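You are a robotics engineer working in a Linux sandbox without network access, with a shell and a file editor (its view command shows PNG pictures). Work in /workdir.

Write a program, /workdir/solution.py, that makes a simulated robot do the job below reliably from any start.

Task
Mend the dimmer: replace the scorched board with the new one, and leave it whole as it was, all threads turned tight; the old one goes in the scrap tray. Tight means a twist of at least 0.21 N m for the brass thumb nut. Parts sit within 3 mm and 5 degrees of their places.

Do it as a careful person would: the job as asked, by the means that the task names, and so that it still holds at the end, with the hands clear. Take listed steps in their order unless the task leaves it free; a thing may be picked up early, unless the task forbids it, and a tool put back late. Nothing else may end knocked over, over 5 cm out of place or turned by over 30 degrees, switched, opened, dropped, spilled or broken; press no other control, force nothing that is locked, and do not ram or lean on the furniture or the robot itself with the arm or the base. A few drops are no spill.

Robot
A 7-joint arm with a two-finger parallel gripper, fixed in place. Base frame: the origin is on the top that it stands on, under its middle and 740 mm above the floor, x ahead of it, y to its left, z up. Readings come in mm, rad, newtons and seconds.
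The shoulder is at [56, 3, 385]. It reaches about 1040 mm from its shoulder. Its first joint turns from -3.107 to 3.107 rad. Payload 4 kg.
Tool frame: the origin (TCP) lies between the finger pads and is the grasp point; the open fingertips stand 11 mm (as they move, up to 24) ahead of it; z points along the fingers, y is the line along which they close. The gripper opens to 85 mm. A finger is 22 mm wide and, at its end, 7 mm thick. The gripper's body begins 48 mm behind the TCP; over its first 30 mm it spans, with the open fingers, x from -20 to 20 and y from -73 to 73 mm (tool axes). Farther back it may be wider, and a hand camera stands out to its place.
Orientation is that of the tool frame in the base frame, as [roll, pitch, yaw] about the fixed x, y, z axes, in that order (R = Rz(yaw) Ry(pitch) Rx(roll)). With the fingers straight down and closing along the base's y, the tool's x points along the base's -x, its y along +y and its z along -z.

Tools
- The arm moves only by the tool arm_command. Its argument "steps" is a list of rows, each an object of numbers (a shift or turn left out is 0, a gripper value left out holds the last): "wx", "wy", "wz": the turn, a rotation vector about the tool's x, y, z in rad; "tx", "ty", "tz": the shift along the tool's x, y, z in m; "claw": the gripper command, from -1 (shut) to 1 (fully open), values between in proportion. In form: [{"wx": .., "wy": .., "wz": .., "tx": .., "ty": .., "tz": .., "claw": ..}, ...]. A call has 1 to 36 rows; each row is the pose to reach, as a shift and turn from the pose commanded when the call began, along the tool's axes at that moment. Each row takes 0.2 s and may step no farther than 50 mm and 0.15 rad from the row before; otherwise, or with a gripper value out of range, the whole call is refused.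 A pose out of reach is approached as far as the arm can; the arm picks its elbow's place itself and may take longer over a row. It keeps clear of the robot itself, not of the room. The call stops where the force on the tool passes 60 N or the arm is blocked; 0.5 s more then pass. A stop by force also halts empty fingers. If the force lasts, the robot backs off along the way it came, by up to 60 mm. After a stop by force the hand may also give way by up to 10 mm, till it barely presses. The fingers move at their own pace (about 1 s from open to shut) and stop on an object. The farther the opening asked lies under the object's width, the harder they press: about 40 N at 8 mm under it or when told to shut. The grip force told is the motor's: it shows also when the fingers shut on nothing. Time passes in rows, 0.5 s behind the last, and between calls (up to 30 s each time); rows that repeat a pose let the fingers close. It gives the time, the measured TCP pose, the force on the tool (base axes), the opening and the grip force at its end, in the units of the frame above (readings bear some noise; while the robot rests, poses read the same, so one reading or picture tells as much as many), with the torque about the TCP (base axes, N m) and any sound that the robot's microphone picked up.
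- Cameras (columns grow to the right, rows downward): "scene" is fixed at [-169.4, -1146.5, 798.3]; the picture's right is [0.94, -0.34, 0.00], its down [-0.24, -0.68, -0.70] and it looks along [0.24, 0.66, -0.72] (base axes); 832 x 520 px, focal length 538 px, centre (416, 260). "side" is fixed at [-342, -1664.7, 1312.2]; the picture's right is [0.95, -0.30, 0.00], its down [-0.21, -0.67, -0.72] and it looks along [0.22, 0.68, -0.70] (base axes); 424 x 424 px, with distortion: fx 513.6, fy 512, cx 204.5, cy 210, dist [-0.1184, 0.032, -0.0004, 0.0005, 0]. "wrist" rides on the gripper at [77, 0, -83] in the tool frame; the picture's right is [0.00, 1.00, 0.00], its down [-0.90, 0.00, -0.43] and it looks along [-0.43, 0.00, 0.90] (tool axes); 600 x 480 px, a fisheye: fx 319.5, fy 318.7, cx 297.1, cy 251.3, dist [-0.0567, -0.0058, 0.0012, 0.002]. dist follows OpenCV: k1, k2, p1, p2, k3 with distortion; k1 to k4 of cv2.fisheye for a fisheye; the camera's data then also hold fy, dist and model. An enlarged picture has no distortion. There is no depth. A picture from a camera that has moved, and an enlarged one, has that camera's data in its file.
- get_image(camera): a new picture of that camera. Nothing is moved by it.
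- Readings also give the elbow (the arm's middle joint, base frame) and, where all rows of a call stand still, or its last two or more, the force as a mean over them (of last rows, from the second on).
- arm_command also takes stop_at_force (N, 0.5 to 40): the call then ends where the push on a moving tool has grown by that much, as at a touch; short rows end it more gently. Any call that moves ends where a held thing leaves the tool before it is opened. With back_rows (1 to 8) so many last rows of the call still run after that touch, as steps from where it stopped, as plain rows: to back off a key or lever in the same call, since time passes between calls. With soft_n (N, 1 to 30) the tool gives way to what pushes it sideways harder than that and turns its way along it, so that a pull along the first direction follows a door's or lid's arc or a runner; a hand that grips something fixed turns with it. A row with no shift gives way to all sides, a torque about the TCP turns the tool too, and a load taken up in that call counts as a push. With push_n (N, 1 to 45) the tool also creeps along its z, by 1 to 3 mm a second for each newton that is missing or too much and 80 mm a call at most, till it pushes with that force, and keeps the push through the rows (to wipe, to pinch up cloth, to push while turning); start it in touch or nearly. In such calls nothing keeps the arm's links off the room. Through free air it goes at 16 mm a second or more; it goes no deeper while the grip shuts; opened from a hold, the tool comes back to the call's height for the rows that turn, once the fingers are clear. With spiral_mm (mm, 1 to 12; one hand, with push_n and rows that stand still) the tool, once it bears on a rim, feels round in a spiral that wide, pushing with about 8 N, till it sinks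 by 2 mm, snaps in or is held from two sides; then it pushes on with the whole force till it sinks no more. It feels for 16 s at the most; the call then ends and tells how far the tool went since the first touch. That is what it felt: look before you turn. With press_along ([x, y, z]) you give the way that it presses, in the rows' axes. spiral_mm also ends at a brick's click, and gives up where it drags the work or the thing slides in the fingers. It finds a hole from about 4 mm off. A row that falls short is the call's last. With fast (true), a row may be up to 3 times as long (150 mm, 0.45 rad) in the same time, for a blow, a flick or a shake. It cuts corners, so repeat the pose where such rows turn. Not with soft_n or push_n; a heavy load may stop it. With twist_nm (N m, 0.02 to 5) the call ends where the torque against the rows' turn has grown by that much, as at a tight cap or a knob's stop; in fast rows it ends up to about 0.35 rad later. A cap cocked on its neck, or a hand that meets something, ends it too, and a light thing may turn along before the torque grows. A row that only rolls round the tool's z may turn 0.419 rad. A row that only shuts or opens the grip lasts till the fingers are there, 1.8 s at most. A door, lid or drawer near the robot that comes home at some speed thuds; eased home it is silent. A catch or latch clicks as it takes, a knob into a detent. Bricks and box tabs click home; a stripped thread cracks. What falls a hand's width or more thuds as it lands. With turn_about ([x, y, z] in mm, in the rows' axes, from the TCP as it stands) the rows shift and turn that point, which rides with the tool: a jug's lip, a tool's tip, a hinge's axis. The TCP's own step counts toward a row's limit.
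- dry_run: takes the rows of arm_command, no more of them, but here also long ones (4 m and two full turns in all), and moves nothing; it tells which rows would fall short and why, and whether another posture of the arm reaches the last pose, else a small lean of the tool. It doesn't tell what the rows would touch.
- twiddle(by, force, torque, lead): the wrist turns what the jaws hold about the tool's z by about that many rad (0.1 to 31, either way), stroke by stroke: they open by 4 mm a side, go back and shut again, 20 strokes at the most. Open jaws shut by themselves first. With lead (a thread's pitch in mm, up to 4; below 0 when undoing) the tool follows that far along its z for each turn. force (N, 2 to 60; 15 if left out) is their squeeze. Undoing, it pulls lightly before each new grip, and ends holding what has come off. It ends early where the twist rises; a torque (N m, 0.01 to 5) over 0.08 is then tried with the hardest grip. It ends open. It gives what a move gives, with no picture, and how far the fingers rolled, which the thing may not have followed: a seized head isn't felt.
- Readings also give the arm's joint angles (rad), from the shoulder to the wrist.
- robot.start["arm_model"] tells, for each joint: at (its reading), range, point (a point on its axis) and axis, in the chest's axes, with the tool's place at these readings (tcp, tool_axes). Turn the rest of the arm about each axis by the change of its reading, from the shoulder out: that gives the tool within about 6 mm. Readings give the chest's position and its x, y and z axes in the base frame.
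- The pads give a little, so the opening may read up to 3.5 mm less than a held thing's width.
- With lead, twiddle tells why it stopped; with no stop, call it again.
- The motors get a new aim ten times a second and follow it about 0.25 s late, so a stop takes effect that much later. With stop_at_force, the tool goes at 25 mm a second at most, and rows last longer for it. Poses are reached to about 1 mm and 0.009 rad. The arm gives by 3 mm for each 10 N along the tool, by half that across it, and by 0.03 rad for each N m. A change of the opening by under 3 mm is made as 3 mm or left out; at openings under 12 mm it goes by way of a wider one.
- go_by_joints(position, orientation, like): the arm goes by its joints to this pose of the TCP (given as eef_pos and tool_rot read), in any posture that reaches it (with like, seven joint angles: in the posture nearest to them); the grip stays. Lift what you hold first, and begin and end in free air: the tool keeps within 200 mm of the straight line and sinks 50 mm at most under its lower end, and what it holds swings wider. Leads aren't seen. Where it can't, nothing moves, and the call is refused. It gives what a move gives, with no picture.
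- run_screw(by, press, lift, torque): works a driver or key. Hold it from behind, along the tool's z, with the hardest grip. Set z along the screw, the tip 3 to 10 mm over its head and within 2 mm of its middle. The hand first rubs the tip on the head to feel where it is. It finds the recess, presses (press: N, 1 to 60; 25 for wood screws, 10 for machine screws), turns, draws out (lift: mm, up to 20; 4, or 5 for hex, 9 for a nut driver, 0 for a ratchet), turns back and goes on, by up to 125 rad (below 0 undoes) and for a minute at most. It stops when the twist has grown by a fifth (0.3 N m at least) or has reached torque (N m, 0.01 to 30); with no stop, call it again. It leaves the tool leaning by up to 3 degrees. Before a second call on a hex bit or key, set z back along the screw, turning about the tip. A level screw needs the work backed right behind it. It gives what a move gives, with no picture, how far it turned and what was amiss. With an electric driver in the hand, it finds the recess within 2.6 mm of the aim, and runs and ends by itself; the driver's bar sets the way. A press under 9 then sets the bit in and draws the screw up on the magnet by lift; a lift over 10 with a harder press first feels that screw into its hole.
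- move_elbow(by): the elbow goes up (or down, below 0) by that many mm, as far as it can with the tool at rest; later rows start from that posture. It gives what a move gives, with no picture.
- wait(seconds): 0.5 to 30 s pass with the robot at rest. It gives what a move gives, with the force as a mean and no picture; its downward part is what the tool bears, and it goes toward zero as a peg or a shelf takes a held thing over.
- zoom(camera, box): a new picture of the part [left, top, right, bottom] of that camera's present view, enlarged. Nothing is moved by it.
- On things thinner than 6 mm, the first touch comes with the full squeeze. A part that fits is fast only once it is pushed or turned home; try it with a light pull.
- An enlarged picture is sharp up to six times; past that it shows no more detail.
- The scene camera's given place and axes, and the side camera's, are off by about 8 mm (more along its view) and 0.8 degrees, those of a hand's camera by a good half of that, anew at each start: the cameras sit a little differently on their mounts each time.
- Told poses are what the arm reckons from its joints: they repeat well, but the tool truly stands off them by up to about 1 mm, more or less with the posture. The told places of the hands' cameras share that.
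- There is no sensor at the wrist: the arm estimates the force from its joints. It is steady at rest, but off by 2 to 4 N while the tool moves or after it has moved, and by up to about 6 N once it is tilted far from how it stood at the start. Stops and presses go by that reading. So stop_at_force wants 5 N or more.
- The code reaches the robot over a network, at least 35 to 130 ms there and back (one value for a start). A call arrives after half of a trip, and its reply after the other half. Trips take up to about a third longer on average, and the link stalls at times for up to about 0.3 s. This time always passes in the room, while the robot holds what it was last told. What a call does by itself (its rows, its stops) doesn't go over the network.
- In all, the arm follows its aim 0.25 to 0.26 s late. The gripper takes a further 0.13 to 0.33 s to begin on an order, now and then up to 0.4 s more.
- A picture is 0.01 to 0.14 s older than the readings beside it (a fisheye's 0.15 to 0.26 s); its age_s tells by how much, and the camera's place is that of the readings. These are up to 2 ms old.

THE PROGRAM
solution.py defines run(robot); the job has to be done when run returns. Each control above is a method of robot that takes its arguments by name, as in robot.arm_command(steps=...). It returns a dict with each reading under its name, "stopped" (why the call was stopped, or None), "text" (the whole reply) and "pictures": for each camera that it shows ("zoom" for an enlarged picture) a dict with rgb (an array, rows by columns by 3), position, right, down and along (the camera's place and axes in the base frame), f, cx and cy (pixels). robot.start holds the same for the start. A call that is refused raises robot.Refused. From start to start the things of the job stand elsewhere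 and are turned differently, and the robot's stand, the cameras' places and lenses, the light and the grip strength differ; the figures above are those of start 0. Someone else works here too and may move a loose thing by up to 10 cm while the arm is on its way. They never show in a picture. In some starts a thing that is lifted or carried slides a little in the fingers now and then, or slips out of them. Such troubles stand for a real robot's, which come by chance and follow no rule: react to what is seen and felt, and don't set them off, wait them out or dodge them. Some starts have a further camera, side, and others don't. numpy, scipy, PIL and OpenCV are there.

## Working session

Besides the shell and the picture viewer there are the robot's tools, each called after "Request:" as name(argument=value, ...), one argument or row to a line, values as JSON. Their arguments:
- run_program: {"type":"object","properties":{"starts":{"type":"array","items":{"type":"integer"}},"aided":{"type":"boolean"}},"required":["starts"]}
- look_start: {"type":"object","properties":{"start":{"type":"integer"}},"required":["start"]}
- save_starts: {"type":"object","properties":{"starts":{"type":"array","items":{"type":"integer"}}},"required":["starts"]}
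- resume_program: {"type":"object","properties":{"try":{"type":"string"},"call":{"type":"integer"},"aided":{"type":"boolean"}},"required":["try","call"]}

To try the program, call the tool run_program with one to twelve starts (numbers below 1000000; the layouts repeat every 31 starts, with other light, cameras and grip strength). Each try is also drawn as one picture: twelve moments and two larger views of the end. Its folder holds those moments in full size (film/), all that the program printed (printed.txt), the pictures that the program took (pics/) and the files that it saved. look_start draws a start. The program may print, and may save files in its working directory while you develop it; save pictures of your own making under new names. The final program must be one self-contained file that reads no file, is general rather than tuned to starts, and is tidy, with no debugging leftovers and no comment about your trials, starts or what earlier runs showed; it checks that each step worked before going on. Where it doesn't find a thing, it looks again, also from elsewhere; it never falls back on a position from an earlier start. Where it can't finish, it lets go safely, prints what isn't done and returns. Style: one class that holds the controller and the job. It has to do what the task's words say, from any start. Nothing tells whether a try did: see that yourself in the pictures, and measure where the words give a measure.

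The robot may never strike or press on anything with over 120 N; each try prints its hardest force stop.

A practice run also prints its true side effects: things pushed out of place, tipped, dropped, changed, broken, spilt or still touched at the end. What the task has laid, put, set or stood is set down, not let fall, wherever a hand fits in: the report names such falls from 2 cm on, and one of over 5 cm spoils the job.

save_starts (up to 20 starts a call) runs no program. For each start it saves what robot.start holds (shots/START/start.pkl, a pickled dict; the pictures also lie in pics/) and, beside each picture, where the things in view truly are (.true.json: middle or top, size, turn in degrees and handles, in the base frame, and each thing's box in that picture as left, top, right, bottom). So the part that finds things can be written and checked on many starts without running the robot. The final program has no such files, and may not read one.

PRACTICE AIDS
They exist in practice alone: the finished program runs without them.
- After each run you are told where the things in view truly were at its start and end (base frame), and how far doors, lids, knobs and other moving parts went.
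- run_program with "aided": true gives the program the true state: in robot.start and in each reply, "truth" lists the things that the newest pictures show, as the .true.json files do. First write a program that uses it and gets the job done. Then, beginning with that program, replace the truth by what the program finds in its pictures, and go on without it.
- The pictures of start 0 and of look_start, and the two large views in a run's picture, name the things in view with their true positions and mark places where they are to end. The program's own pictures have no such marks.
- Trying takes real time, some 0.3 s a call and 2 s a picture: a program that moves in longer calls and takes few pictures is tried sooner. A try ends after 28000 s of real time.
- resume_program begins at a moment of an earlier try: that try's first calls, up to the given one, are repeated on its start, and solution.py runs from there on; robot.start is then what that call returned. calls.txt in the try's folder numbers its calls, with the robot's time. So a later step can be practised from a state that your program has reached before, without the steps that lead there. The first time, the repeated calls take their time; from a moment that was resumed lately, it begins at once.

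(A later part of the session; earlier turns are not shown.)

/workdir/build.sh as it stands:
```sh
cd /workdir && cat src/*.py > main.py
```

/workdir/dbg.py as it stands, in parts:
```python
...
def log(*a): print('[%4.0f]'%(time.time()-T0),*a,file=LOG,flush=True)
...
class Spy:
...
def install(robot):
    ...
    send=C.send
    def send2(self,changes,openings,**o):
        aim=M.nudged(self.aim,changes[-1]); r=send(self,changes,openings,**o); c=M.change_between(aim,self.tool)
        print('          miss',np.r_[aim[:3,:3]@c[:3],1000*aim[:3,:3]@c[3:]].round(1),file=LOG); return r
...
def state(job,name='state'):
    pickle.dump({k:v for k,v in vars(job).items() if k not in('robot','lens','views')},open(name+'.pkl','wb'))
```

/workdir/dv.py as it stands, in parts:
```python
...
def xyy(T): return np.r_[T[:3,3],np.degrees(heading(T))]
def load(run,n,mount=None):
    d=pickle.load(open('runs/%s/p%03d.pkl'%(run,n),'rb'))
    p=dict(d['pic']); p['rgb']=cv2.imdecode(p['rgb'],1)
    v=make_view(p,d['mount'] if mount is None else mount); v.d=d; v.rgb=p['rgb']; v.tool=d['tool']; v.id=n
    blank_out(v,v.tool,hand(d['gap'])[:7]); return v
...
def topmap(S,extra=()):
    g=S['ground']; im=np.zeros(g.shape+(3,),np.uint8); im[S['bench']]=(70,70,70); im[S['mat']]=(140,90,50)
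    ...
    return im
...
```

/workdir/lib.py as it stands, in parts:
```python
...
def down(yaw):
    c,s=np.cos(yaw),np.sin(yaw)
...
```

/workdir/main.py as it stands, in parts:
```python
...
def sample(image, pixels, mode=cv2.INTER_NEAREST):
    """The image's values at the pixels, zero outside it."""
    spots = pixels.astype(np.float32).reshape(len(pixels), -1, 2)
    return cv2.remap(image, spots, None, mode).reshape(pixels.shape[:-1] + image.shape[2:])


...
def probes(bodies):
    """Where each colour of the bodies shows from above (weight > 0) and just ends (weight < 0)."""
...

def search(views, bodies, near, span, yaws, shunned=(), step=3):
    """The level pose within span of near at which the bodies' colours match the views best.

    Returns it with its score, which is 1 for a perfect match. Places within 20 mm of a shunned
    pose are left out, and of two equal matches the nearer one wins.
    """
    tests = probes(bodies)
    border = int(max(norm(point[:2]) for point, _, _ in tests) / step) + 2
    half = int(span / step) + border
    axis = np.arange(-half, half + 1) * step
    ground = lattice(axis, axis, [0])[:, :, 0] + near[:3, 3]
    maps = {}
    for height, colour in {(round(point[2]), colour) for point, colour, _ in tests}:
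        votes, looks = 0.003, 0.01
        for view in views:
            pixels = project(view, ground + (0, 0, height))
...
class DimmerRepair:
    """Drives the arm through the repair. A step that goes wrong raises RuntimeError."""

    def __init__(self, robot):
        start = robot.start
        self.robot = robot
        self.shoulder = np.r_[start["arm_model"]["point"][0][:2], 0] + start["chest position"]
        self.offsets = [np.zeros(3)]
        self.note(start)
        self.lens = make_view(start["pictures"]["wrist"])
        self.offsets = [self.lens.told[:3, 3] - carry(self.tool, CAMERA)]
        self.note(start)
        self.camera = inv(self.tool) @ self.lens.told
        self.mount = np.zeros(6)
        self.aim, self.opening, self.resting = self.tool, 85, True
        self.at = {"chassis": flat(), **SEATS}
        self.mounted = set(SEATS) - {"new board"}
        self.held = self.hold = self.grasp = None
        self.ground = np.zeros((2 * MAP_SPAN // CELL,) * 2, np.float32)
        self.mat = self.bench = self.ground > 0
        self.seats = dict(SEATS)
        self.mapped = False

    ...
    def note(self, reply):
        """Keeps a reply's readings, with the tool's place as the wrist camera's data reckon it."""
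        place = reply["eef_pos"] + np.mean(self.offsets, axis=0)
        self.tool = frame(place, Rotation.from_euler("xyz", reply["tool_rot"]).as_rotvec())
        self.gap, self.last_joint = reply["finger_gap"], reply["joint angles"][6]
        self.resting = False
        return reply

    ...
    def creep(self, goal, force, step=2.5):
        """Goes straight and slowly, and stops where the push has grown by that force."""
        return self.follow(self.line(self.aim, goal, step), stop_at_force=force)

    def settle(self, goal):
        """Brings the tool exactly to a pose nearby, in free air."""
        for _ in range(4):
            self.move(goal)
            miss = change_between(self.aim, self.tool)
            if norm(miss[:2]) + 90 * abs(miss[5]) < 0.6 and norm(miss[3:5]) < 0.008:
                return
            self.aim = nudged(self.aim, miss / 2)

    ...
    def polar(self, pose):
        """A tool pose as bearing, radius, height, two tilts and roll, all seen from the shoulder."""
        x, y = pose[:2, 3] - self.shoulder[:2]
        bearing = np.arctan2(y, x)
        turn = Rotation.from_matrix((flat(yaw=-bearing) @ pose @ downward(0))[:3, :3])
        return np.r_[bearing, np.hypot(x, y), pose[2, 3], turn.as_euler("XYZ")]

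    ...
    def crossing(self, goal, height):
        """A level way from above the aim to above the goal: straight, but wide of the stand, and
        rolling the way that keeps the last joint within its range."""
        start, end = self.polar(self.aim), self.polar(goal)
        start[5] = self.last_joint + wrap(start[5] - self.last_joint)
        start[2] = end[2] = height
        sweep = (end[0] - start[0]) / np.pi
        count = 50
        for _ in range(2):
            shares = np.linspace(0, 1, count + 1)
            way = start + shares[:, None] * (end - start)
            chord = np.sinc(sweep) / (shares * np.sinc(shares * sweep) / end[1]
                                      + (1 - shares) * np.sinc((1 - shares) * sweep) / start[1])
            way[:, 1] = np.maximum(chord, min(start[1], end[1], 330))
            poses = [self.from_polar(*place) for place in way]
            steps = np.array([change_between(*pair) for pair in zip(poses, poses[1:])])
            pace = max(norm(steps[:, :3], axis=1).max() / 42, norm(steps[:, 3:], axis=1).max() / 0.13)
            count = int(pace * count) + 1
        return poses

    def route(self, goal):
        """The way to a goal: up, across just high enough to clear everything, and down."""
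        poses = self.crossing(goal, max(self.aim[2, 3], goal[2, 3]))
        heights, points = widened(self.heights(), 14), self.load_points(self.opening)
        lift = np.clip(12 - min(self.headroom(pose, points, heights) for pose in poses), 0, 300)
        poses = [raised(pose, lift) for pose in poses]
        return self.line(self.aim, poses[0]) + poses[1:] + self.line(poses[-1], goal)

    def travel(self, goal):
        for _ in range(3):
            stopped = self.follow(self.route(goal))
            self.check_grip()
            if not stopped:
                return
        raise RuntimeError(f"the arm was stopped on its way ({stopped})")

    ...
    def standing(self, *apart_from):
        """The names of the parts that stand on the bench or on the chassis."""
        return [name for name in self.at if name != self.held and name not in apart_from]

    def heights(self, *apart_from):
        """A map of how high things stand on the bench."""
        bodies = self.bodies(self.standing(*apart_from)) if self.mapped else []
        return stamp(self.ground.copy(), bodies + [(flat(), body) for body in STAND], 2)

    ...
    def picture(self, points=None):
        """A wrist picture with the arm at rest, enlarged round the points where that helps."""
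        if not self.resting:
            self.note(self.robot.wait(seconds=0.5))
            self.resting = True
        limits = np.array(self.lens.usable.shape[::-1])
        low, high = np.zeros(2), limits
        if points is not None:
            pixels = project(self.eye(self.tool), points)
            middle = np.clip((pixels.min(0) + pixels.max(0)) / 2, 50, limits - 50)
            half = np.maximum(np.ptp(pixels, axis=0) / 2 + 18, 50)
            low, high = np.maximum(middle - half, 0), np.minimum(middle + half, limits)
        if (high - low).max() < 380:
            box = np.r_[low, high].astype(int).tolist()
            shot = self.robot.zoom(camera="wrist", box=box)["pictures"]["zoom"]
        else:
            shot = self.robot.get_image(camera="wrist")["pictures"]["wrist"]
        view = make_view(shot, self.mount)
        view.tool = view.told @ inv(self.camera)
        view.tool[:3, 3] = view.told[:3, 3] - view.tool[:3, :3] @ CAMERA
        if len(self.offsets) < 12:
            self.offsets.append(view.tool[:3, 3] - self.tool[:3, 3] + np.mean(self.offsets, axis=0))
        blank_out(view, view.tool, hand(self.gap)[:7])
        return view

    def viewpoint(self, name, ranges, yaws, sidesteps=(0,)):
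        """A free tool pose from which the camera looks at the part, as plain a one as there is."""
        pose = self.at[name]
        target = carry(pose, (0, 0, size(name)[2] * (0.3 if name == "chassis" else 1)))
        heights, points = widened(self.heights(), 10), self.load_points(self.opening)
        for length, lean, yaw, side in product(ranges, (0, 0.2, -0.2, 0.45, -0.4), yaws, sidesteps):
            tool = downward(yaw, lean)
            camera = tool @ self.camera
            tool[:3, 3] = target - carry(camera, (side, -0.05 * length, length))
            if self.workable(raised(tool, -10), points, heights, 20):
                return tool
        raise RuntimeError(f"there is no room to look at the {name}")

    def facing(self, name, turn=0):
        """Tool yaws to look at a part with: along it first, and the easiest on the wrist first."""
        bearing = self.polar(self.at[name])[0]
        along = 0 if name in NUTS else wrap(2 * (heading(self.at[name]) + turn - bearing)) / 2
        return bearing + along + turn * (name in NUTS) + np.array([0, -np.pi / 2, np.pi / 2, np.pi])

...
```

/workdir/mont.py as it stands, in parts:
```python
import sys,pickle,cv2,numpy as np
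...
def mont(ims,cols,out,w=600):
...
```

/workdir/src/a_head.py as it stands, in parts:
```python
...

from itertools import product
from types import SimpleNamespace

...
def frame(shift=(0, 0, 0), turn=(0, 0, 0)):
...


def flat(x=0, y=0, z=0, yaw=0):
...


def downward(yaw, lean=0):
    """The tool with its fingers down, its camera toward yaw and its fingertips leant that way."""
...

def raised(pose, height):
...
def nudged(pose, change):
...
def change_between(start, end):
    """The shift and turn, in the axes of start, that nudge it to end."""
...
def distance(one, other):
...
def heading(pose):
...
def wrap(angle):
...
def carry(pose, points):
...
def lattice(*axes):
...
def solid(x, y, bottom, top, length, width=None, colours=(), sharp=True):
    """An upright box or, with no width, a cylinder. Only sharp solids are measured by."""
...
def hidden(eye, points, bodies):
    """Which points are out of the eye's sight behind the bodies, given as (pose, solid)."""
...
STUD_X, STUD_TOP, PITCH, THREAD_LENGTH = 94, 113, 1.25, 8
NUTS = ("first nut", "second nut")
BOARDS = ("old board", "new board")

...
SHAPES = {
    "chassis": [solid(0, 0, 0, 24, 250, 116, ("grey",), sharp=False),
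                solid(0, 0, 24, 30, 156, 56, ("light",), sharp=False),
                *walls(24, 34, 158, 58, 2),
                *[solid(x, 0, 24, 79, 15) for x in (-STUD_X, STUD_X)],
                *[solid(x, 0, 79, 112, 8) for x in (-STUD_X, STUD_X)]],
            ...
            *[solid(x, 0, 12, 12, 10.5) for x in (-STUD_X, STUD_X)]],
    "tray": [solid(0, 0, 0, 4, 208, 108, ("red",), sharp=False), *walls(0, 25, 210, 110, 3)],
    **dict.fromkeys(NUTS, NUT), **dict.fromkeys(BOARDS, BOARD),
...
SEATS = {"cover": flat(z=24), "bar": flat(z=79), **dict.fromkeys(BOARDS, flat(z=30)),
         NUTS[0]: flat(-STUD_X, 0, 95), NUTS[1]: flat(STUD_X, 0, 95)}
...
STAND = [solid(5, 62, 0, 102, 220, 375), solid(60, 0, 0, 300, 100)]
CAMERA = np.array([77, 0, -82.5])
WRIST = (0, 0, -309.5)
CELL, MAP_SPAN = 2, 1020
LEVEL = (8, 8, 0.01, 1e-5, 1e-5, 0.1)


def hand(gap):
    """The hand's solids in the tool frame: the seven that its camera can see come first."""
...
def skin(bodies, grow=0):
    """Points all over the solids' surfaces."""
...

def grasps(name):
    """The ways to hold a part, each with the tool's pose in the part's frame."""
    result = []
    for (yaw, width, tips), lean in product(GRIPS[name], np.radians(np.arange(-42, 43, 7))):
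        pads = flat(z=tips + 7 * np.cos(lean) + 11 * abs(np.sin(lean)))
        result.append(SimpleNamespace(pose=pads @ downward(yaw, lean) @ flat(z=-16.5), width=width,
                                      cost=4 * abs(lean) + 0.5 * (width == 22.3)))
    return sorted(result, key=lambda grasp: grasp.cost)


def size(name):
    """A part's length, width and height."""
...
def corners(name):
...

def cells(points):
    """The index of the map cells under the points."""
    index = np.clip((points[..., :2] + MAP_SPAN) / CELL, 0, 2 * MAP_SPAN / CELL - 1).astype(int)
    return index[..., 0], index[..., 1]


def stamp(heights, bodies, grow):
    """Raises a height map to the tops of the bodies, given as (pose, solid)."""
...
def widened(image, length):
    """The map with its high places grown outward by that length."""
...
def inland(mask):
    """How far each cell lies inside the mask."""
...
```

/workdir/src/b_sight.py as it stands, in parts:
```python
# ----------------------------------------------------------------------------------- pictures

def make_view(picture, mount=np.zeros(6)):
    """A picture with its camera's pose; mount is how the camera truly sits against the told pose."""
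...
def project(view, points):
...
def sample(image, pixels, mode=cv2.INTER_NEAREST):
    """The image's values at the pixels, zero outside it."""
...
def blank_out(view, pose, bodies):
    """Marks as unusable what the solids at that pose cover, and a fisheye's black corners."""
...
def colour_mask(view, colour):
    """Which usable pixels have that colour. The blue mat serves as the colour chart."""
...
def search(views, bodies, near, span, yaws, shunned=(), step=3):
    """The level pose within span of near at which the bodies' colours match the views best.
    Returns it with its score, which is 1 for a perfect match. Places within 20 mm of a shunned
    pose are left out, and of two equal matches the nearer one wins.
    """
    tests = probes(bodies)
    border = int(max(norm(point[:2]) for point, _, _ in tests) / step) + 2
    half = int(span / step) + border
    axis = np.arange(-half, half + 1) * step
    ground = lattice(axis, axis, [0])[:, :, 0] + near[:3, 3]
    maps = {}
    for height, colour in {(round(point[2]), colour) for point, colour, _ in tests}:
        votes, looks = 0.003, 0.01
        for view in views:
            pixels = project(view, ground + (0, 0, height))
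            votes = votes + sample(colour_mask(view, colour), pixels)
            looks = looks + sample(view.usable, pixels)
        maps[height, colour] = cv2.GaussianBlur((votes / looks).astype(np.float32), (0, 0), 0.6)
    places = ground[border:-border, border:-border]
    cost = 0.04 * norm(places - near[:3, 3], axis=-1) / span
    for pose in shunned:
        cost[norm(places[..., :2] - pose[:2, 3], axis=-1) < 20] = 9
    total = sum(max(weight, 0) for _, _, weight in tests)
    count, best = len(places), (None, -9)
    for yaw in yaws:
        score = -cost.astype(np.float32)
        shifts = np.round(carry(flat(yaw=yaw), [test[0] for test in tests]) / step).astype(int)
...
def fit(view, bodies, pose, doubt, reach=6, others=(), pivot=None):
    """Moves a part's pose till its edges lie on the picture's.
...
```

```bash
cd /workdir; python - <<'EOF'
import re
def sub(f,a,b,n=1):
    s=open(f).read(); assert s.count(a)>=1,(f,a); open(f,'w').write(s.replace(a,b) if n==0 else s.replace(a,b,n))
A='src/a_head.py'
sub(A,'from itertools import product\n','from functools import lru_cache\nfrom itertools import groupby, product\n')
sub(A,'''    "tray": [solid(0, 0, 0, 4,''','''    "bench": [],
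    "tray": [solid(0, 0, 0, 4,''')
sub(A,'''WRIST = (0, 0, -309.5)
''','''WRIST, WRIST_RANGE = (0, 0, -309.5), np.array([254, 724])
SPREAD, HOVER, LIFT = 20, 55, 105
''')
sub(A,'''LEVEL = (8, 8, 0.01, 1e-5, 1e-5, 0.1)
''','''
# How far a pose may be off, in each shift and turn, when it is fitted to a picture.
LEVEL = (8, 8, 0.01, 1e-5, 1e-5, 0.1)
ASKEW = (3, 3, 3, 0.04, 0.04, 0.04)
IN_HAND = (4, 0.5, 4, 0.01, 0.1, 0.01)
''')
sub(A,'''def grasps(name):''','''@lru_cache
def hand_skin(gap):
    """Points all over the hand, in the tool frame, with a margin round all but the fingertips."""
    return np.r_[skin(hand(gap)[:2]), skin(hand(gap)[2:], 4)]


def grasps(name):''')
sub(A,'''def cells(points):''','''def mismatch(name, pose, goal):
    """How far the part's farthest corner is from where it would be at the goal."""
    points = [(0, 0, 0)] if name in NUTS else corners(name)
    return norm(carry(pose, points) - carry(goal, points), axis=1).max()


def cells(points):''')
B='src/b_sight.py'
sub(B,'''    maps = {}
    for height, colour in {(round(point[2]), colour) for point, colour, _ in tests}:
        votes, looks = 0.003, 0.01
        for view in views:
            pixels = project(view, ground + (0, 0, height))
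            votes = votes + sample(colour_mask(view, colour), pixels)
            looks = looks + sample(view.usable, pixels)
        maps[height, colour] = cv2.GaussianBlur((votes / looks).astype(np.float32), (0, 0), 0.6)
''','''    overhead = [(1 + (norm((ground - view.pose[:3, 3])[..., :2], axis=-1) / 150) ** 2) ** -2
                for view in views]
    maps = {}
    for height, colour in {(round(point[2]), colour) for point, colour, _ in tests}:
        votes, looks = 3e-6, 1e-5
        for view, weight in zip(views, overhead):
            pixels = project(view, ground + (0, 0, height))
            votes = votes + weight * sample(colour_mask(view, colour), pixels)
            looks = looks + weight * sample(view.usable, pixels)
        maps[height, colour] = cv2.GaussianBlur((votes / looks).astype(np.float32), (0, 0), 0.6)
''')
EOF
cat > src/c_arm.py <<'EOF'
class DimmerRepair:
    """Drives the arm through the repair. A step that goes wrong raises RuntimeError."""

    def __init__(self, robot):
        start = robot.start
        self.robot = robot
        self.shoulder = np.r_[start["arm_model"]["point"][0][:2], 0] + start["chest position"]
        self.offsets = [np.zeros(3)]
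        self.note(start)
        self.lens = make_view(start["pictures"]["wrist"])
        self.offsets = [self.lens.told[:3, 3] - carry(self.tool, CAMERA)]
        self.note(start)
        self.camera, self.mount = inv(self.tool) @ self.lens.told, np.zeros(6)
        self.aim, self.opening = self.tool, 85
        self.at, self.mounted, self.spots = {}, set(SEATS) - {"new board"}, {}
        self.held = self.hold = self.grasp = None
        self.ground = np.zeros((2 * MAP_SPAN // CELL,) * 2, np.float32)
        self.ceiling = self.ground + 999
        self.mat = self.bench = self.ground > 0

    # ------------------------------------------------------------------------------- the arm

    def note(self, reply):
        """Keeps a reply's readings, with the tool's place as the wrist camera's data reckon it."""
        place = reply["eef_pos"] + np.mean(self.offsets, axis=0)
        self.tool = frame(place, Rotation.from_euler("xyz", reply["tool_rot"]).as_rotvec())
        self.gap, self.joints, self.resting = reply["finger_gap"], reply["joint angles"], False
        return reply

    @staticmethod
    def rows(changes, opening):
        keys = ("tx", "ty", "tz", "wx", "wy", "wz", "claw")
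        return [dict(zip(keys, np.r_[change[:3] / 1000, change[3:], opening / 42.5 - 1].tolist()))
                for change in changes]

    def send(self, changes, **options):
        """One call of the arm, to changes from the present aim; returns why it stopped, or None."""
        reply = self.note(self.robot.arm_command(steps=self.rows(changes, self.opening), **options))
        self.aim = nudged(self.aim, changes[-1])
        miss = change_between(self.aim, self.tool)
        if reply["stopped"] or "push_n" in options or norm(miss[:3]) > 3 or norm(miss[3:]) > 0.03:
            self.aim = self.tool
        return reply["stopped"] or ("it fell short" if norm(miss[:3]) > 8 else None)

    def follow(self, poses, **options):
        for first in range(0, len(poses), 20):
            changes = [change_between(self.aim, pose) for pose in poses[first:first + 20]]
            if norm(changes[0][:3]) > 49 or norm(changes[0][3:]) > 0.149:
                changes.insert(0, changes[0] / 2)
            stopped = self.send(changes, **options)
            if stopped:
                return stopped
        return None

    @staticmethod
    def line(start, goal, step=45):
        change = change_between(start, goal)
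        count = int(max(norm(change[:3]) / step, norm(change[3:]) / 0.135)) + 1
        return [nudged(start, change * (index + 1) / count) for index in range(count)]

    def move(self, goal):
        return self.follow(self.line(self.aim, goal))

    def creep(self, goal, force, step=2.5):
        """Goes straight and slowly, and stops where the push has grown by that force."""
        return self.follow(self.line(self.aim, goal, step), stop_at_force=force)

    def settle(self, goal):
        """Brings the tool exactly to a pose nearby, in free air."""
        for _ in range(4):
            if self.move(goal):
                raise RuntimeError("the hand was stopped on its approach")
            miss = change_between(self.aim, self.tool)
            if norm(miss[:2]) + 90 * abs(miss[5]) < 0.6 and norm(miss[3:5]) < 0.008:
                return
            self.aim = nudged(self.aim, miss / 2)

    def jaws(self, opening):
        if opening != self.opening:
            self.opening = opening
            self.send([np.zeros(6)])

    def polar(self, pose):
        """A tool pose as bearing, radius, height, two tilts and roll, all seen from the shoulder."""
        x, y = pose[:2, 3] - self.shoulder[:2]
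        bearing = np.arctan2(y, x)
        turn = Rotation.from_matrix((flat(yaw=-bearing) @ pose @ downward(0))[:3, :3])
        return np.r_[bearing, np.hypot(x, y), pose[2, 3], turn.as_euler("XYZ")]

    def from_polar(self, bearing, radius, height, *angles):
        turn = Rotation.from_euler("XYZ", angles).as_rotvec()
        return flat(*self.shoulder[:2], 0, bearing) @ frame((radius, 0, height), turn) @ downward(0)

    def crossing(self, goal):
        """A level way from above the aim to above the goal: straight, but wide of the stand, and
        rolling the way that keeps the last joint within its range."""
        start, end = self.polar(self.aim), self.polar(goal)
        start[5] = self.joints[6] + wrap(start[5] - self.joints[6])
        start[2] = end[2] = max(start[2], end[2])
        sweep = (end[0] - start[0]) / np.pi
        count = 50
        for _ in range(2):
            shares = np.linspace(0, 1, count + 1)
            way = start + shares[:, None] * (end - start)
            chord = np.sinc(sweep) / (shares * np.sinc(shares * sweep) / end[1]
                                      + (1 - shares) * np.sinc((1 - shares) * sweep) / start[1])
            way[:, 1] = np.maximum(chord, min(start[1], end[1], 330))
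            poses = [self.from_polar(*place) for place in way]
            steps = np.array([change_between(*pair) for pair in zip(poses, poses[1:])])
            pace = max(norm(steps[:, :3], axis=1).max() / 42, norm(steps[:, 3:], axis=1).max() / 0.13)
            count = int(pace * count) + 1
        return poses

    def route(self, goal):
        """The way to a goal: up, across just high enough to clear everything, and down."""
        poses, points = self.crossing(goal), self.load_points()
        heights = np.maximum(widened(self.heights(), 14), 45)
        for _ in range(3):
            lack = np.clip(12 - min(self.headroom(pose, points, heights) for pose in poses), 0, 120)
            poses = [self.reachable(raised(pose, lack)) for pose in poses]
        poses = [self.aim, *poses, goal]
        return [pose for pair in zip(poses, poses[1:]) for pose in self.line(*pair)]

    def travel(self, goal):
        for _ in range(3):
            if abs(self.joints[2]) > 0.6:
                self.note(self.robot.move_elbow(by=120))
            stopped = self.follow(self.route(goal))
            self.check_grip()
            if not stopped:
                return
        raise RuntimeError(f"the arm was stopped on its way ({stopped})")

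    # ------------------------------------------------------------------------ room and reach

    def bodies(self, names):
        return [(self.at[name], body) for name in names for body in SHAPES[name]]

    def standing(self, *apart_from):
        """The names of the parts that stand on the bench or on the chassis."""
        return [name for name in self.at if name != self.held and name not in apart_from]

    def heights(self, *apart_from):
        """A map of how high things stand on the bench."""
        bodies = self.bodies(self.standing(*apart_from)) + [(flat(), body) for body in STAND]
        return stamp(self.ground.copy(), bodies, 2)

    def load_points(self):
        """Points on the hand and on what it holds, in the tool frame."""
        points = hand_skin(round(self.gap))
        return np.r_[points, carry(self.hold, skin(SHAPES[self.held]))] if self.held else points

    @staticmethod
    def headroom(pose, points, heights):
        placed = carry(pose, points)
        return (placed[:, 2] - heights[cells(placed)]).min()

    def reachable(self, pose):
        """The tool pose, shifted toward or away from the shoulder if the wrist cannot get there."""
        wrist = carry(pose, WRIST) - self.shoulder
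        out = norm(wrist[:2])
        limits = np.sqrt(np.maximum(WRIST_RANGE ** 2 - max(wrist[2], 0) ** 2, 0))
        return flat(*wrist[:2] * (np.clip(out, *limits) / out - 1)) @ pose

    def workable(self, pose, points, heights, rise=LIFT):
        """Whether the tool can stand at that pose, clear of everything, and go straight up."""
        return (all(distance(one, self.reachable(one)) < 0.01 for one in (pose, raised(pose, rise)))
                and abs(self.polar(pose)[5]) < 2.8 and self.headroom(pose, points, heights) > 1)

    # --------------------------------------------------------------------------------- looking

    def picture(self, points=None):
        """A wrist picture with the arm at rest, enlarged round the points where that helps."""
        if not self.resting:
            self.note(self.robot.wait(seconds=0.5))
            self.resting = True
        limits = np.array(self.lens.usable.shape[::-1])
        low, high = np.zeros(2), limits
        if points is not None:
            self.lens.pose = nudged(self.tool @ self.camera, self.mount)
            pixels = project(self.lens, points)
            middle = np.clip((pixels.min(0) + pixels.max(0)) / 2, 50, limits - 50)
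            half = np.maximum(np.ptp(pixels, axis=0) / 2 + 18, 50)
            low, high = np.maximum(middle - half, 0), np.minimum(middle + half, limits)
        if (high - low).max() < 380:
            box = np.r_[low, high].astype(int).tolist()
            shot = self.robot.zoom(camera="wrist", box=box)["pictures"]["zoom"]
        else:
            shot = self.robot.get_image(camera="wrist")["pictures"]["wrist"]
        view = make_view(shot, self.mount)
        view.tool = view.told @ inv(self.camera)
        view.tool[:3, 3] = view.told[:3, 3] - view.tool[:3, :3] @ CAMERA
        if len(self.offsets) < 12:
            self.offsets.append(view.tool[:3, 3] - self.tool[:3, 3] + np.mean(self.offsets, axis=0))
        blank_out(view, view.tool, hand(self.gap)[:7])
        return view

    def surroundings(self):
        """A whole wrist picture in which what the hand holds does not count."""
        view = self.picture()
        if self.held:
            blank_out(view, view.tool @ self.hold, SHAPES[self.held])
        return view

    def viewpoint(self, name, ranges, yaws, sidesteps=(0,)):
        """A free tool pose from which the camera looks at the part, over the bench if it can be."""
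        target = carry(self.at[name], (0, 0, size(name)[2] * (0.3 if name == "chassis" else 1)))
        heights, points = widened(self.heights(), 10), self.load_points()
        for limits in (heights + 999 * ~self.bench, heights):
            for length, lean, yaw, side in product(ranges, (0, 0.2, -0.2, 0.45, -0.4), yaws, sidesteps):
                tool = downward(yaw, lean)
                tool[:3, 3] = target - carry(tool @ self.camera, (side, -0.05 * length, length))
                if self.workable(raised(tool, -10), points, limits, 40):
                    return tool
        raise RuntimeError(f"there is no room to look at the {name}")

    def facing(self, name, turn=0):
        """Tool yaws to look at a part with: along it first, and the easiest on the wrist first."""
        bearing = self.polar(self.at[name])[0]
        along = 0 if name in NUTS else wrap(2 * (heading(self.at[name]) - bearing)) / 2
        return bearing + along + turn + np.array([0, np.pi, -np.pi / 2, np.pi / 2])

EOF
cat > src/d_survey.py <<'EOF'
    # ------------------------------------------------------------------------------ the survey

    @staticmethod
    def seen_as_mat(views, points):
        masks = [cv2.erode(colour_mask(view, "mat"), np.ones((3, 3), np.uint8)) for view in views]
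        return np.any([sample(mask, project(view, points)) for mask, view in zip(masks, views)], axis=0)

    def map_mat(self, views):
        """Maps where the mat shows and, from its outline, the bench top."""
        mat = self.seen_as_mat(views, COARSE).astype(np.uint8)
        mat = cv2.morphologyEx(mat, cv2.MORPH_OPEN, np.ones((3, 3), np.uint8))
        _, labels, stats, _ = cv2.connectedComponentsWithStats(mat)
        areas = np.r_[0, stats[1:, cv2.CC_STAT_AREA]]
        large = (areas > 0.1 * areas.max())[labels]
        if not large.any():
            raise RuntimeError("the bench is not in sight")
        bench = cv2.fillConvexPoly(np.zeros_like(mat), cv2.convexHull(cv2.findNonZero(large * mat)), 1)
        self.mat, self.bench = (np.kron(image, np.ones((3, 3))) > 0 for image in (mat & bench, bench))

    def map_heights(self, views):
        """Maps what else stands on the bench. Space counts as filled where no view shows the mat
        through it and filled space lies just below."""
        self.map_mat(views)
        known = self.bodies(self.standing()) + [(flat(), body) for body in STAND]
        known = stamp(np.zeros_like(self.ground), known, 22) > 0
        filled = (inland((inland(self.bench) > 12) & ~self.mat & ~known) > 7)[1::3, 1::3]
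        allowed, tops = (self.bench & ~known)[1::3, 1::3], np.zeros(filled.shape, np.float32)
        for level in range(0, 290, 10):
            filled = (cv2.dilate(filled.astype(np.uint8), np.ones((3, 3), np.uint8)) > 0) & allowed
            filled &= ~self.seen_as_mat(views, COARSE + (0, 0, level))
            tops[filled] = level + 10
        self.ground = widened(np.kron(cv2.medianBlur(tops, 3), np.ones((3, 3), np.float32)), 4)
        self.mat = (self.mat | known) & self.bench

    def overview(self):
        """Takes pictures from high up, spread over the part of the bench that is within reach."""
        scene = make_view(self.robot.get_image(camera="scene")["pictures"]["scene"])
        places = COARSE[::3, ::3, :2].reshape(-1, 2)
        outward = places - self.shoulder[:2]
        radii = norm(outward, axis=1)
        views, unvisited = [], (radii > 330) & (radii < 720)
        while len(views) < 7:
            self.map_mat([scene] + views)
            depth = inland(self.bench)[cells(places)]
            middle = outward[depth > 0].mean(0)
            choices = unvisited & (depth > 110) & (outward @ middle > 0.6 * radii * norm(middle))
            if not choices.any():
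                break
            away = norm(places - self.tool[:2, 3], axis=1) if views else radii
            choice = np.flatnonzero(choices)[away[choices].argmin()]
            bearing = self.polar(flat(*places[choice]))[0]
            lean = np.interp(radii[choice], (330, 600), (0, 0.45))
            self.travel(flat(*places[choice], 460) @ downward(bearing, lean) @ flat(*-CAMERA))
            views.append(self.surroundings())
            unvisited &= norm(places - places[choice], axis=1) > 200
        return views

    def assembly(self, name):
        """The parts that are looked for together with that one."""
        together = name == "chassis" or name in self.mounted
        return ["chassis", *sorted(self.mounted)] if together else [name]

    def spot(self, name, views, span):
        """Looks for a part, by its colours, within span of where it was last known."""
        names = self.assembly(name)
        last = self.at[names[0]]
        yaws = np.arange(0, 360, 4) if names[0] in BOARDS else np.arange(-90, 90, 3)
        yaws = heading(last) + np.radians([0] if names[0] in NUTS else yaws)
        twins = [self.at[other] for pair in (NUTS, BOARDS) for other in pair
                 if names[0] in pair and other in self.standing(name)]
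        bodies = [(inv(last) @ pose, body) for pose, body in self.bodies(names)]
        pose, score = search(views, bodies, last, span, yaws, twins)
        if score > 0.25 and mismatch(names[0], pose, last) > 9:
            self.update(names[0], pose)
        return score > 0.25

    def survey(self):
        """Finds the dimmer, the new board and the tray, and maps the bench round them."""
        self.at = {}
        views = self.overview()
        middle = flat(*(np.argwhere(self.bench).mean(0) * CELL - MAP_SPAN))
        self.at = {"bench": flat(), "tray": middle, "new board": middle}
        self.place_dimmer(middle)
        if not all(self.spot(name, views, 650) for name in ("chassis", "tray", "new board")):
            raise RuntimeError("the dimmer, the new board and the tray were not all found")
        self.map_heights(views)
        close_views = self.calibrate()
        for view in views:
            view.pose = nudged(view.told, self.mount)
        self.map_heights(views)
        self.find_card_end(views + close_views)

    def place_dimmer(self, chassis):
        self.at.update({"chassis": chassis, **{name: chassis @ SEATS[name] for name in self.mounted}})

    def calibrate(self):
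        """Works out how the wrist camera truly sits, from several looks at the closed dimmer."""
        self.locate("cover")
        model = SHAPES["cover"][:2] + [solid(x, 0, 76, 87, 29.5) for x in (-STUD_X, STUD_X)]
        bearing, views = self.polar(self.at["cover"])[0], []
        for turn, length, side in ((0, 340, 0), (-1, 230, 60), (-2.1, 210, 0), (-0.6, 260, -90),
                                   (0.5, 175, 0), (1.2, 250, 80), (2.1, 210, 0)):
            yaws = bearing + turn * np.array([1, 0.7, 0.4])
            self.travel(self.viewpoint("cover", (length, length + 50, 400), yaws, (side, 0)))
            views.append(self.picture(carry(self.at["cover"], corners("cover"))))
        for reach, doubt in ((12, (8, 8, 6, 0.02, 0.02, 0.03)), (2, (1, 1, 1, 0.005, 0.005, 0.005))):
            cover = self.at["cover"]
            fits = [(view, fit(view, model, cover, doubt, reach)) for view in views]
            fits = [(view, result) for view, result in fits if result.quality > 0.55]
            if len(fits) < 5:
                raise RuntimeError("the dimmer did not show clearly enough to calibrate on")

            def misses(values):
                pose, parts = cover @ flat(*values[6:8], 0, values[8]), []
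                for view in views:
                    view.pose = nudged(view.told, values[:6])
                for view, seen in fits:
                    error = project(view, carry(pose, seen.edges[:, :3])) - seen.pixels
                    parts.append((error * seen.normals).sum(1)[seen.found])
                return np.concatenate(parts)

            best = least_squares(misses, np.r_[self.mount, 0, 0, 0], loss="soft_l1", f_scale=0.3,
                                 x_scale=[1, 1, 1, 0.003, 0.003, 0.003, 1, 1, 0.003])
            if np.median(np.abs(misses(best.x))) > 0.4:
                raise RuntimeError("the looks at the dimmer do not agree")
            self.mount = best.x[:6]
            self.update("cover", cover @ flat(*best.x[6:8], 0, best.x[8]))
        return views

    def find_card_end(self, views):
        """Turns the chassis's frame so that the end with the yellow CARD END label is its -x."""
        label = lattice(np.arange(-70, -34, 2), np.r_[-57:-44:2, 45:58:2], [24]).reshape(-1, 3)
        ways = [self.at["chassis"] @ flat(yaw=yaw) for yaw in (0, np.pi)]
        yellow = np.zeros(2)
        for (index, way), view in product(enumerate(ways), views):
            points = carry(way, label)
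            shown = ~hidden(view.pose[:3, 3], points, self.bodies(self.mounted))
            yellow[index] += (sample(colour_mask(view, "yellow"), project(view, points)) * shown).sum()
        if yellow.max() < 20 + 3 * yellow.min():
            raise RuntimeError("the label at the card end was not seen")
        self.place_dimmer(ways[yellow.argmax()])

    def update(self, name, pose):
        """Notes a part's new pose; if a part of the dimmer has gone far, so has the rest."""
        shift = pose @ inv(self.at[name])
        if name in ("chassis", "cover") or distance(pose, self.at[name]) > 4:
            for part in self.assembly(name):
                self.at[part] = shift @ self.at[part]
        self.at[name] = pose

    def sight(self, name, doubt=LEVEL, reach=6):
        """Fits a part to a new picture, taken from where the arm stands."""
        view = self.picture(carry(self.at[name], corners(name)))
        others = self.bodies(self.standing(name))
        if self.held:
            others += [(view.tool @ self.hold, body) for body in SHAPES[self.held]]
        return fit(view, SHAPES[name], self.at[name], doubt, reach, others)

    def measure(self, name, reach=6):
        result = self.sight(name, reach=reach)
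        if result.quality > 0.5:
            self.update(name, result.pose)
        return result.quality > 0.5

    def locate(self, name):
        """Goes and finds out exactly where a part is now, looking past what the hand holds."""
        near = 190 if name in NUTS else 270
        sidesteps = {None: (0,), "cover": (190, -190)}.get(self.held, (110, -110))
        for extra, turn in ((0, 0), (0, 0), (60, 1.2), (0, 0), (60, -1.2), (0, 0)):
            if turn < 0 and not self.spot(name, self.overview(), 650):
                continue
            ranges = near + extra + np.array([0, 60, 130])
            self.travel(self.viewpoint(name, ranges, self.facing(name, turn), sidesteps))
            expected = self.at[name]
            if self.spot(name, [self.surroundings()], 140) and distance(self.at[name], expected) < 40:
                if self.measure(name, 9):
                    return
        raise RuntimeError(f"the {name} was not found")

EOF
python - <<'EOF'
def sub(f,a,b,n=1):
    s=open(f).read(); assert s.count(a)>=1,(f,a); open(f,'w').write(s.replace(a,b,n))
sub('/workdir/src/a_head.py','CELL, MAP_SPAN = 2, 1020\n','CELL, MAP_SPAN = 2, 1020\nCOARSE = lattice(*[np.arange(3 - MAP_SPAN, MAP_SPAN, 3 * CELL)] * 2, [0])[:, :, 0]\n')
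sub('/workdir/dbg.py','''    def send2(self,changes,openings,**o):
        aim=M.nudged(self.aim,changes[-1]); r=send(self,changes,openings,**o)''','''    def send2(self,changes,**o):
        aim=M.nudged(self.aim,changes[-1]); r=send(self,changes,**o)''')
EOF
cat > src/e_handle.py <<'EOF'
    def check_grip(self):
        pass
EOF
sh build.sh
cat > solution.py <<'EOF'
import sys; sys.path.insert(0,'/workdir')
import dbg, main as M, numpy as np, pickle
def run(robot):
    spy=dbg.install(robot); j=M.DimmerRepair(spy)
    try:
        j.survey(); dbg.log({k:dbg.xyy(v) for k,v in j.at.items()})
        dbg.log('mount',j.mount[:3],j.mount[3:]*1000)
        for n in ('new board','tray'): j.locate(n)
    finally: dbg.state(j)
EOF
python - <<'EOF'
from dv import *
import time
# offline check of the new carving and search on the saved overview pictures
class R: start=pickle.load(open('shots/7/start.pkl','rb'))
j=DimmerRepair(R); S=pickle.load(open('runs/015_start7/state.pkl','rb'))
views=[load('015_start7',n) for n in range(1,9)]
j.overview=lambda:(j.map_mat(views),views)[1]
def cal():
    j.mount=S['mount']; j.update('cover',S['at']['cover']); return [load('015_start7',n,S['mount']) for n in range(11,18)]
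j.calibrate=cal
import main; s0=main.search
def s1(*a): t=time.time(); r=s0(*a); print(xyy(r[0]),r[1],time.time()-t); return r
main.search=s1
t=time.time(); j.survey(); print(time.time()-t, xyy(j.at['chassis']))
mont([topmap(vars(j))[150:850,50:650]],1,'v/a.png',700)
EOF
```

```text
[ 134.79 -657.63    0.     75.  ] 0.51890904 10.498974084854126
[  92.79 -246.63    0.    -84.  ] 0.7960515 1.7248613834381104
[ -39.21 -678.63    0.    124.  ] 0.801548 5.627168893814087
38.76287531852722 [ 133.18 -655.42   -0.     74.84]
```

View /workdir/v/a.png

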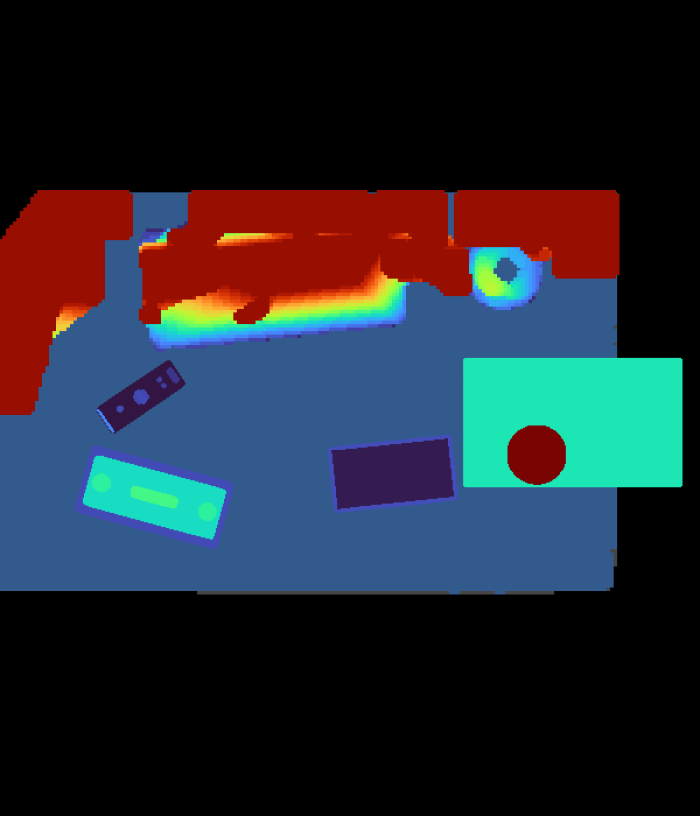

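```bash
cd /workdir; cat > ed.py <<'EOF'
def sub(f,a,b,n=1):
    f='/workdir/src/'+{'a':'a_head','b':'b_sight','c':'c_arm','d':'d_survey','e':'e_handle','f':'f_nuts','g':'g_job'}[f]+'.py' if len(f)==1 else f
    s=open(f).read(); assert s.count(a)==n,(f,a,s.count(a)); open(f,'w').write(s.replace(a,b))
EOF
python - <<'EOF'
from ed import sub
sub('b','def search(views, bodies, near, span, yaws, shunned=(), step=3):','def search(views, bodies, near, span, yaws, shunned=()):')
sub('b','    tests = probes(bodies)\n','    tests, step = probes(bodies), 3 if span < 300 else 5\n')
sub('d','''            filled &= ~self.seen_as_mat(views, COARSE + (0, 0, level))
''','''            if filled.any():
                filled[filled] = ~self.seen_as_mat(views, COARSE[filled] + (0, 0, level))
''')
sub('b','''    spots = pixels.astype(np.float32).reshape(len(pixels), -1, 2)
    return cv2.remap(image, spots, None, mode).reshape(pixels.shape[:-1] + image.shape[2:])''','''    count = pixels.size // 2
    spots = np.resize(pixels.astype(np.float32), (count // 256 + 1, 256, 2))
    values = cv2.remap(image, spots, None, mode).reshape(-1, *image.shape[2:])
    return values[:count].reshape(pixels.shape[:-1] + image.shape[2:])''')
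sub('d','''            if filled.any():
                filled[filled] = ~''','''            filled[filled] = ~''')
EOF
sh build.sh; python - <<'EOF'
from dv import *
import time
class R: start=pickle.load(open('shots/7/start.pkl','rb'))
j=DimmerRepair(R); S=pickle.load(open('runs/015_start7/state.pkl','rb'))
views=[load('015_start7',n) for n in range(1,9)]
j.overview=lambda:(j.map_mat(views),views)[1]
def cal():
    j.mount=S['mount']; j.update('cover',S['at']['cover']); return [load('015_start7',n,S['mount']) for n in range(11,18)]
j.calibrate=cal
import main; s0=main.search
def s1(*a): t=time.time(); r=s0(*a); print(xyy(r[0]),r[1],time.time()-t); return r
main.search=s1
t=time.time(); j.survey(); print(time.time()-t, xyy(j.at['chassis']))
print(sample(np.ones((5,5)),np.zeros((0,2))).shape)
EOF
```

```text
[ 135.79 -657.63    0.     75.  ] 0.45106956 2.951380491256714
[  95.79 -247.63    0.    -84.  ] 0.706276 0.5618913173675537
[ -39.21 -677.63    0.    128.  ] 0.70622396 1.4211361408233643
9.781766414642334 [ 133.18 -655.42   -0.     74.84]
(0,)
```

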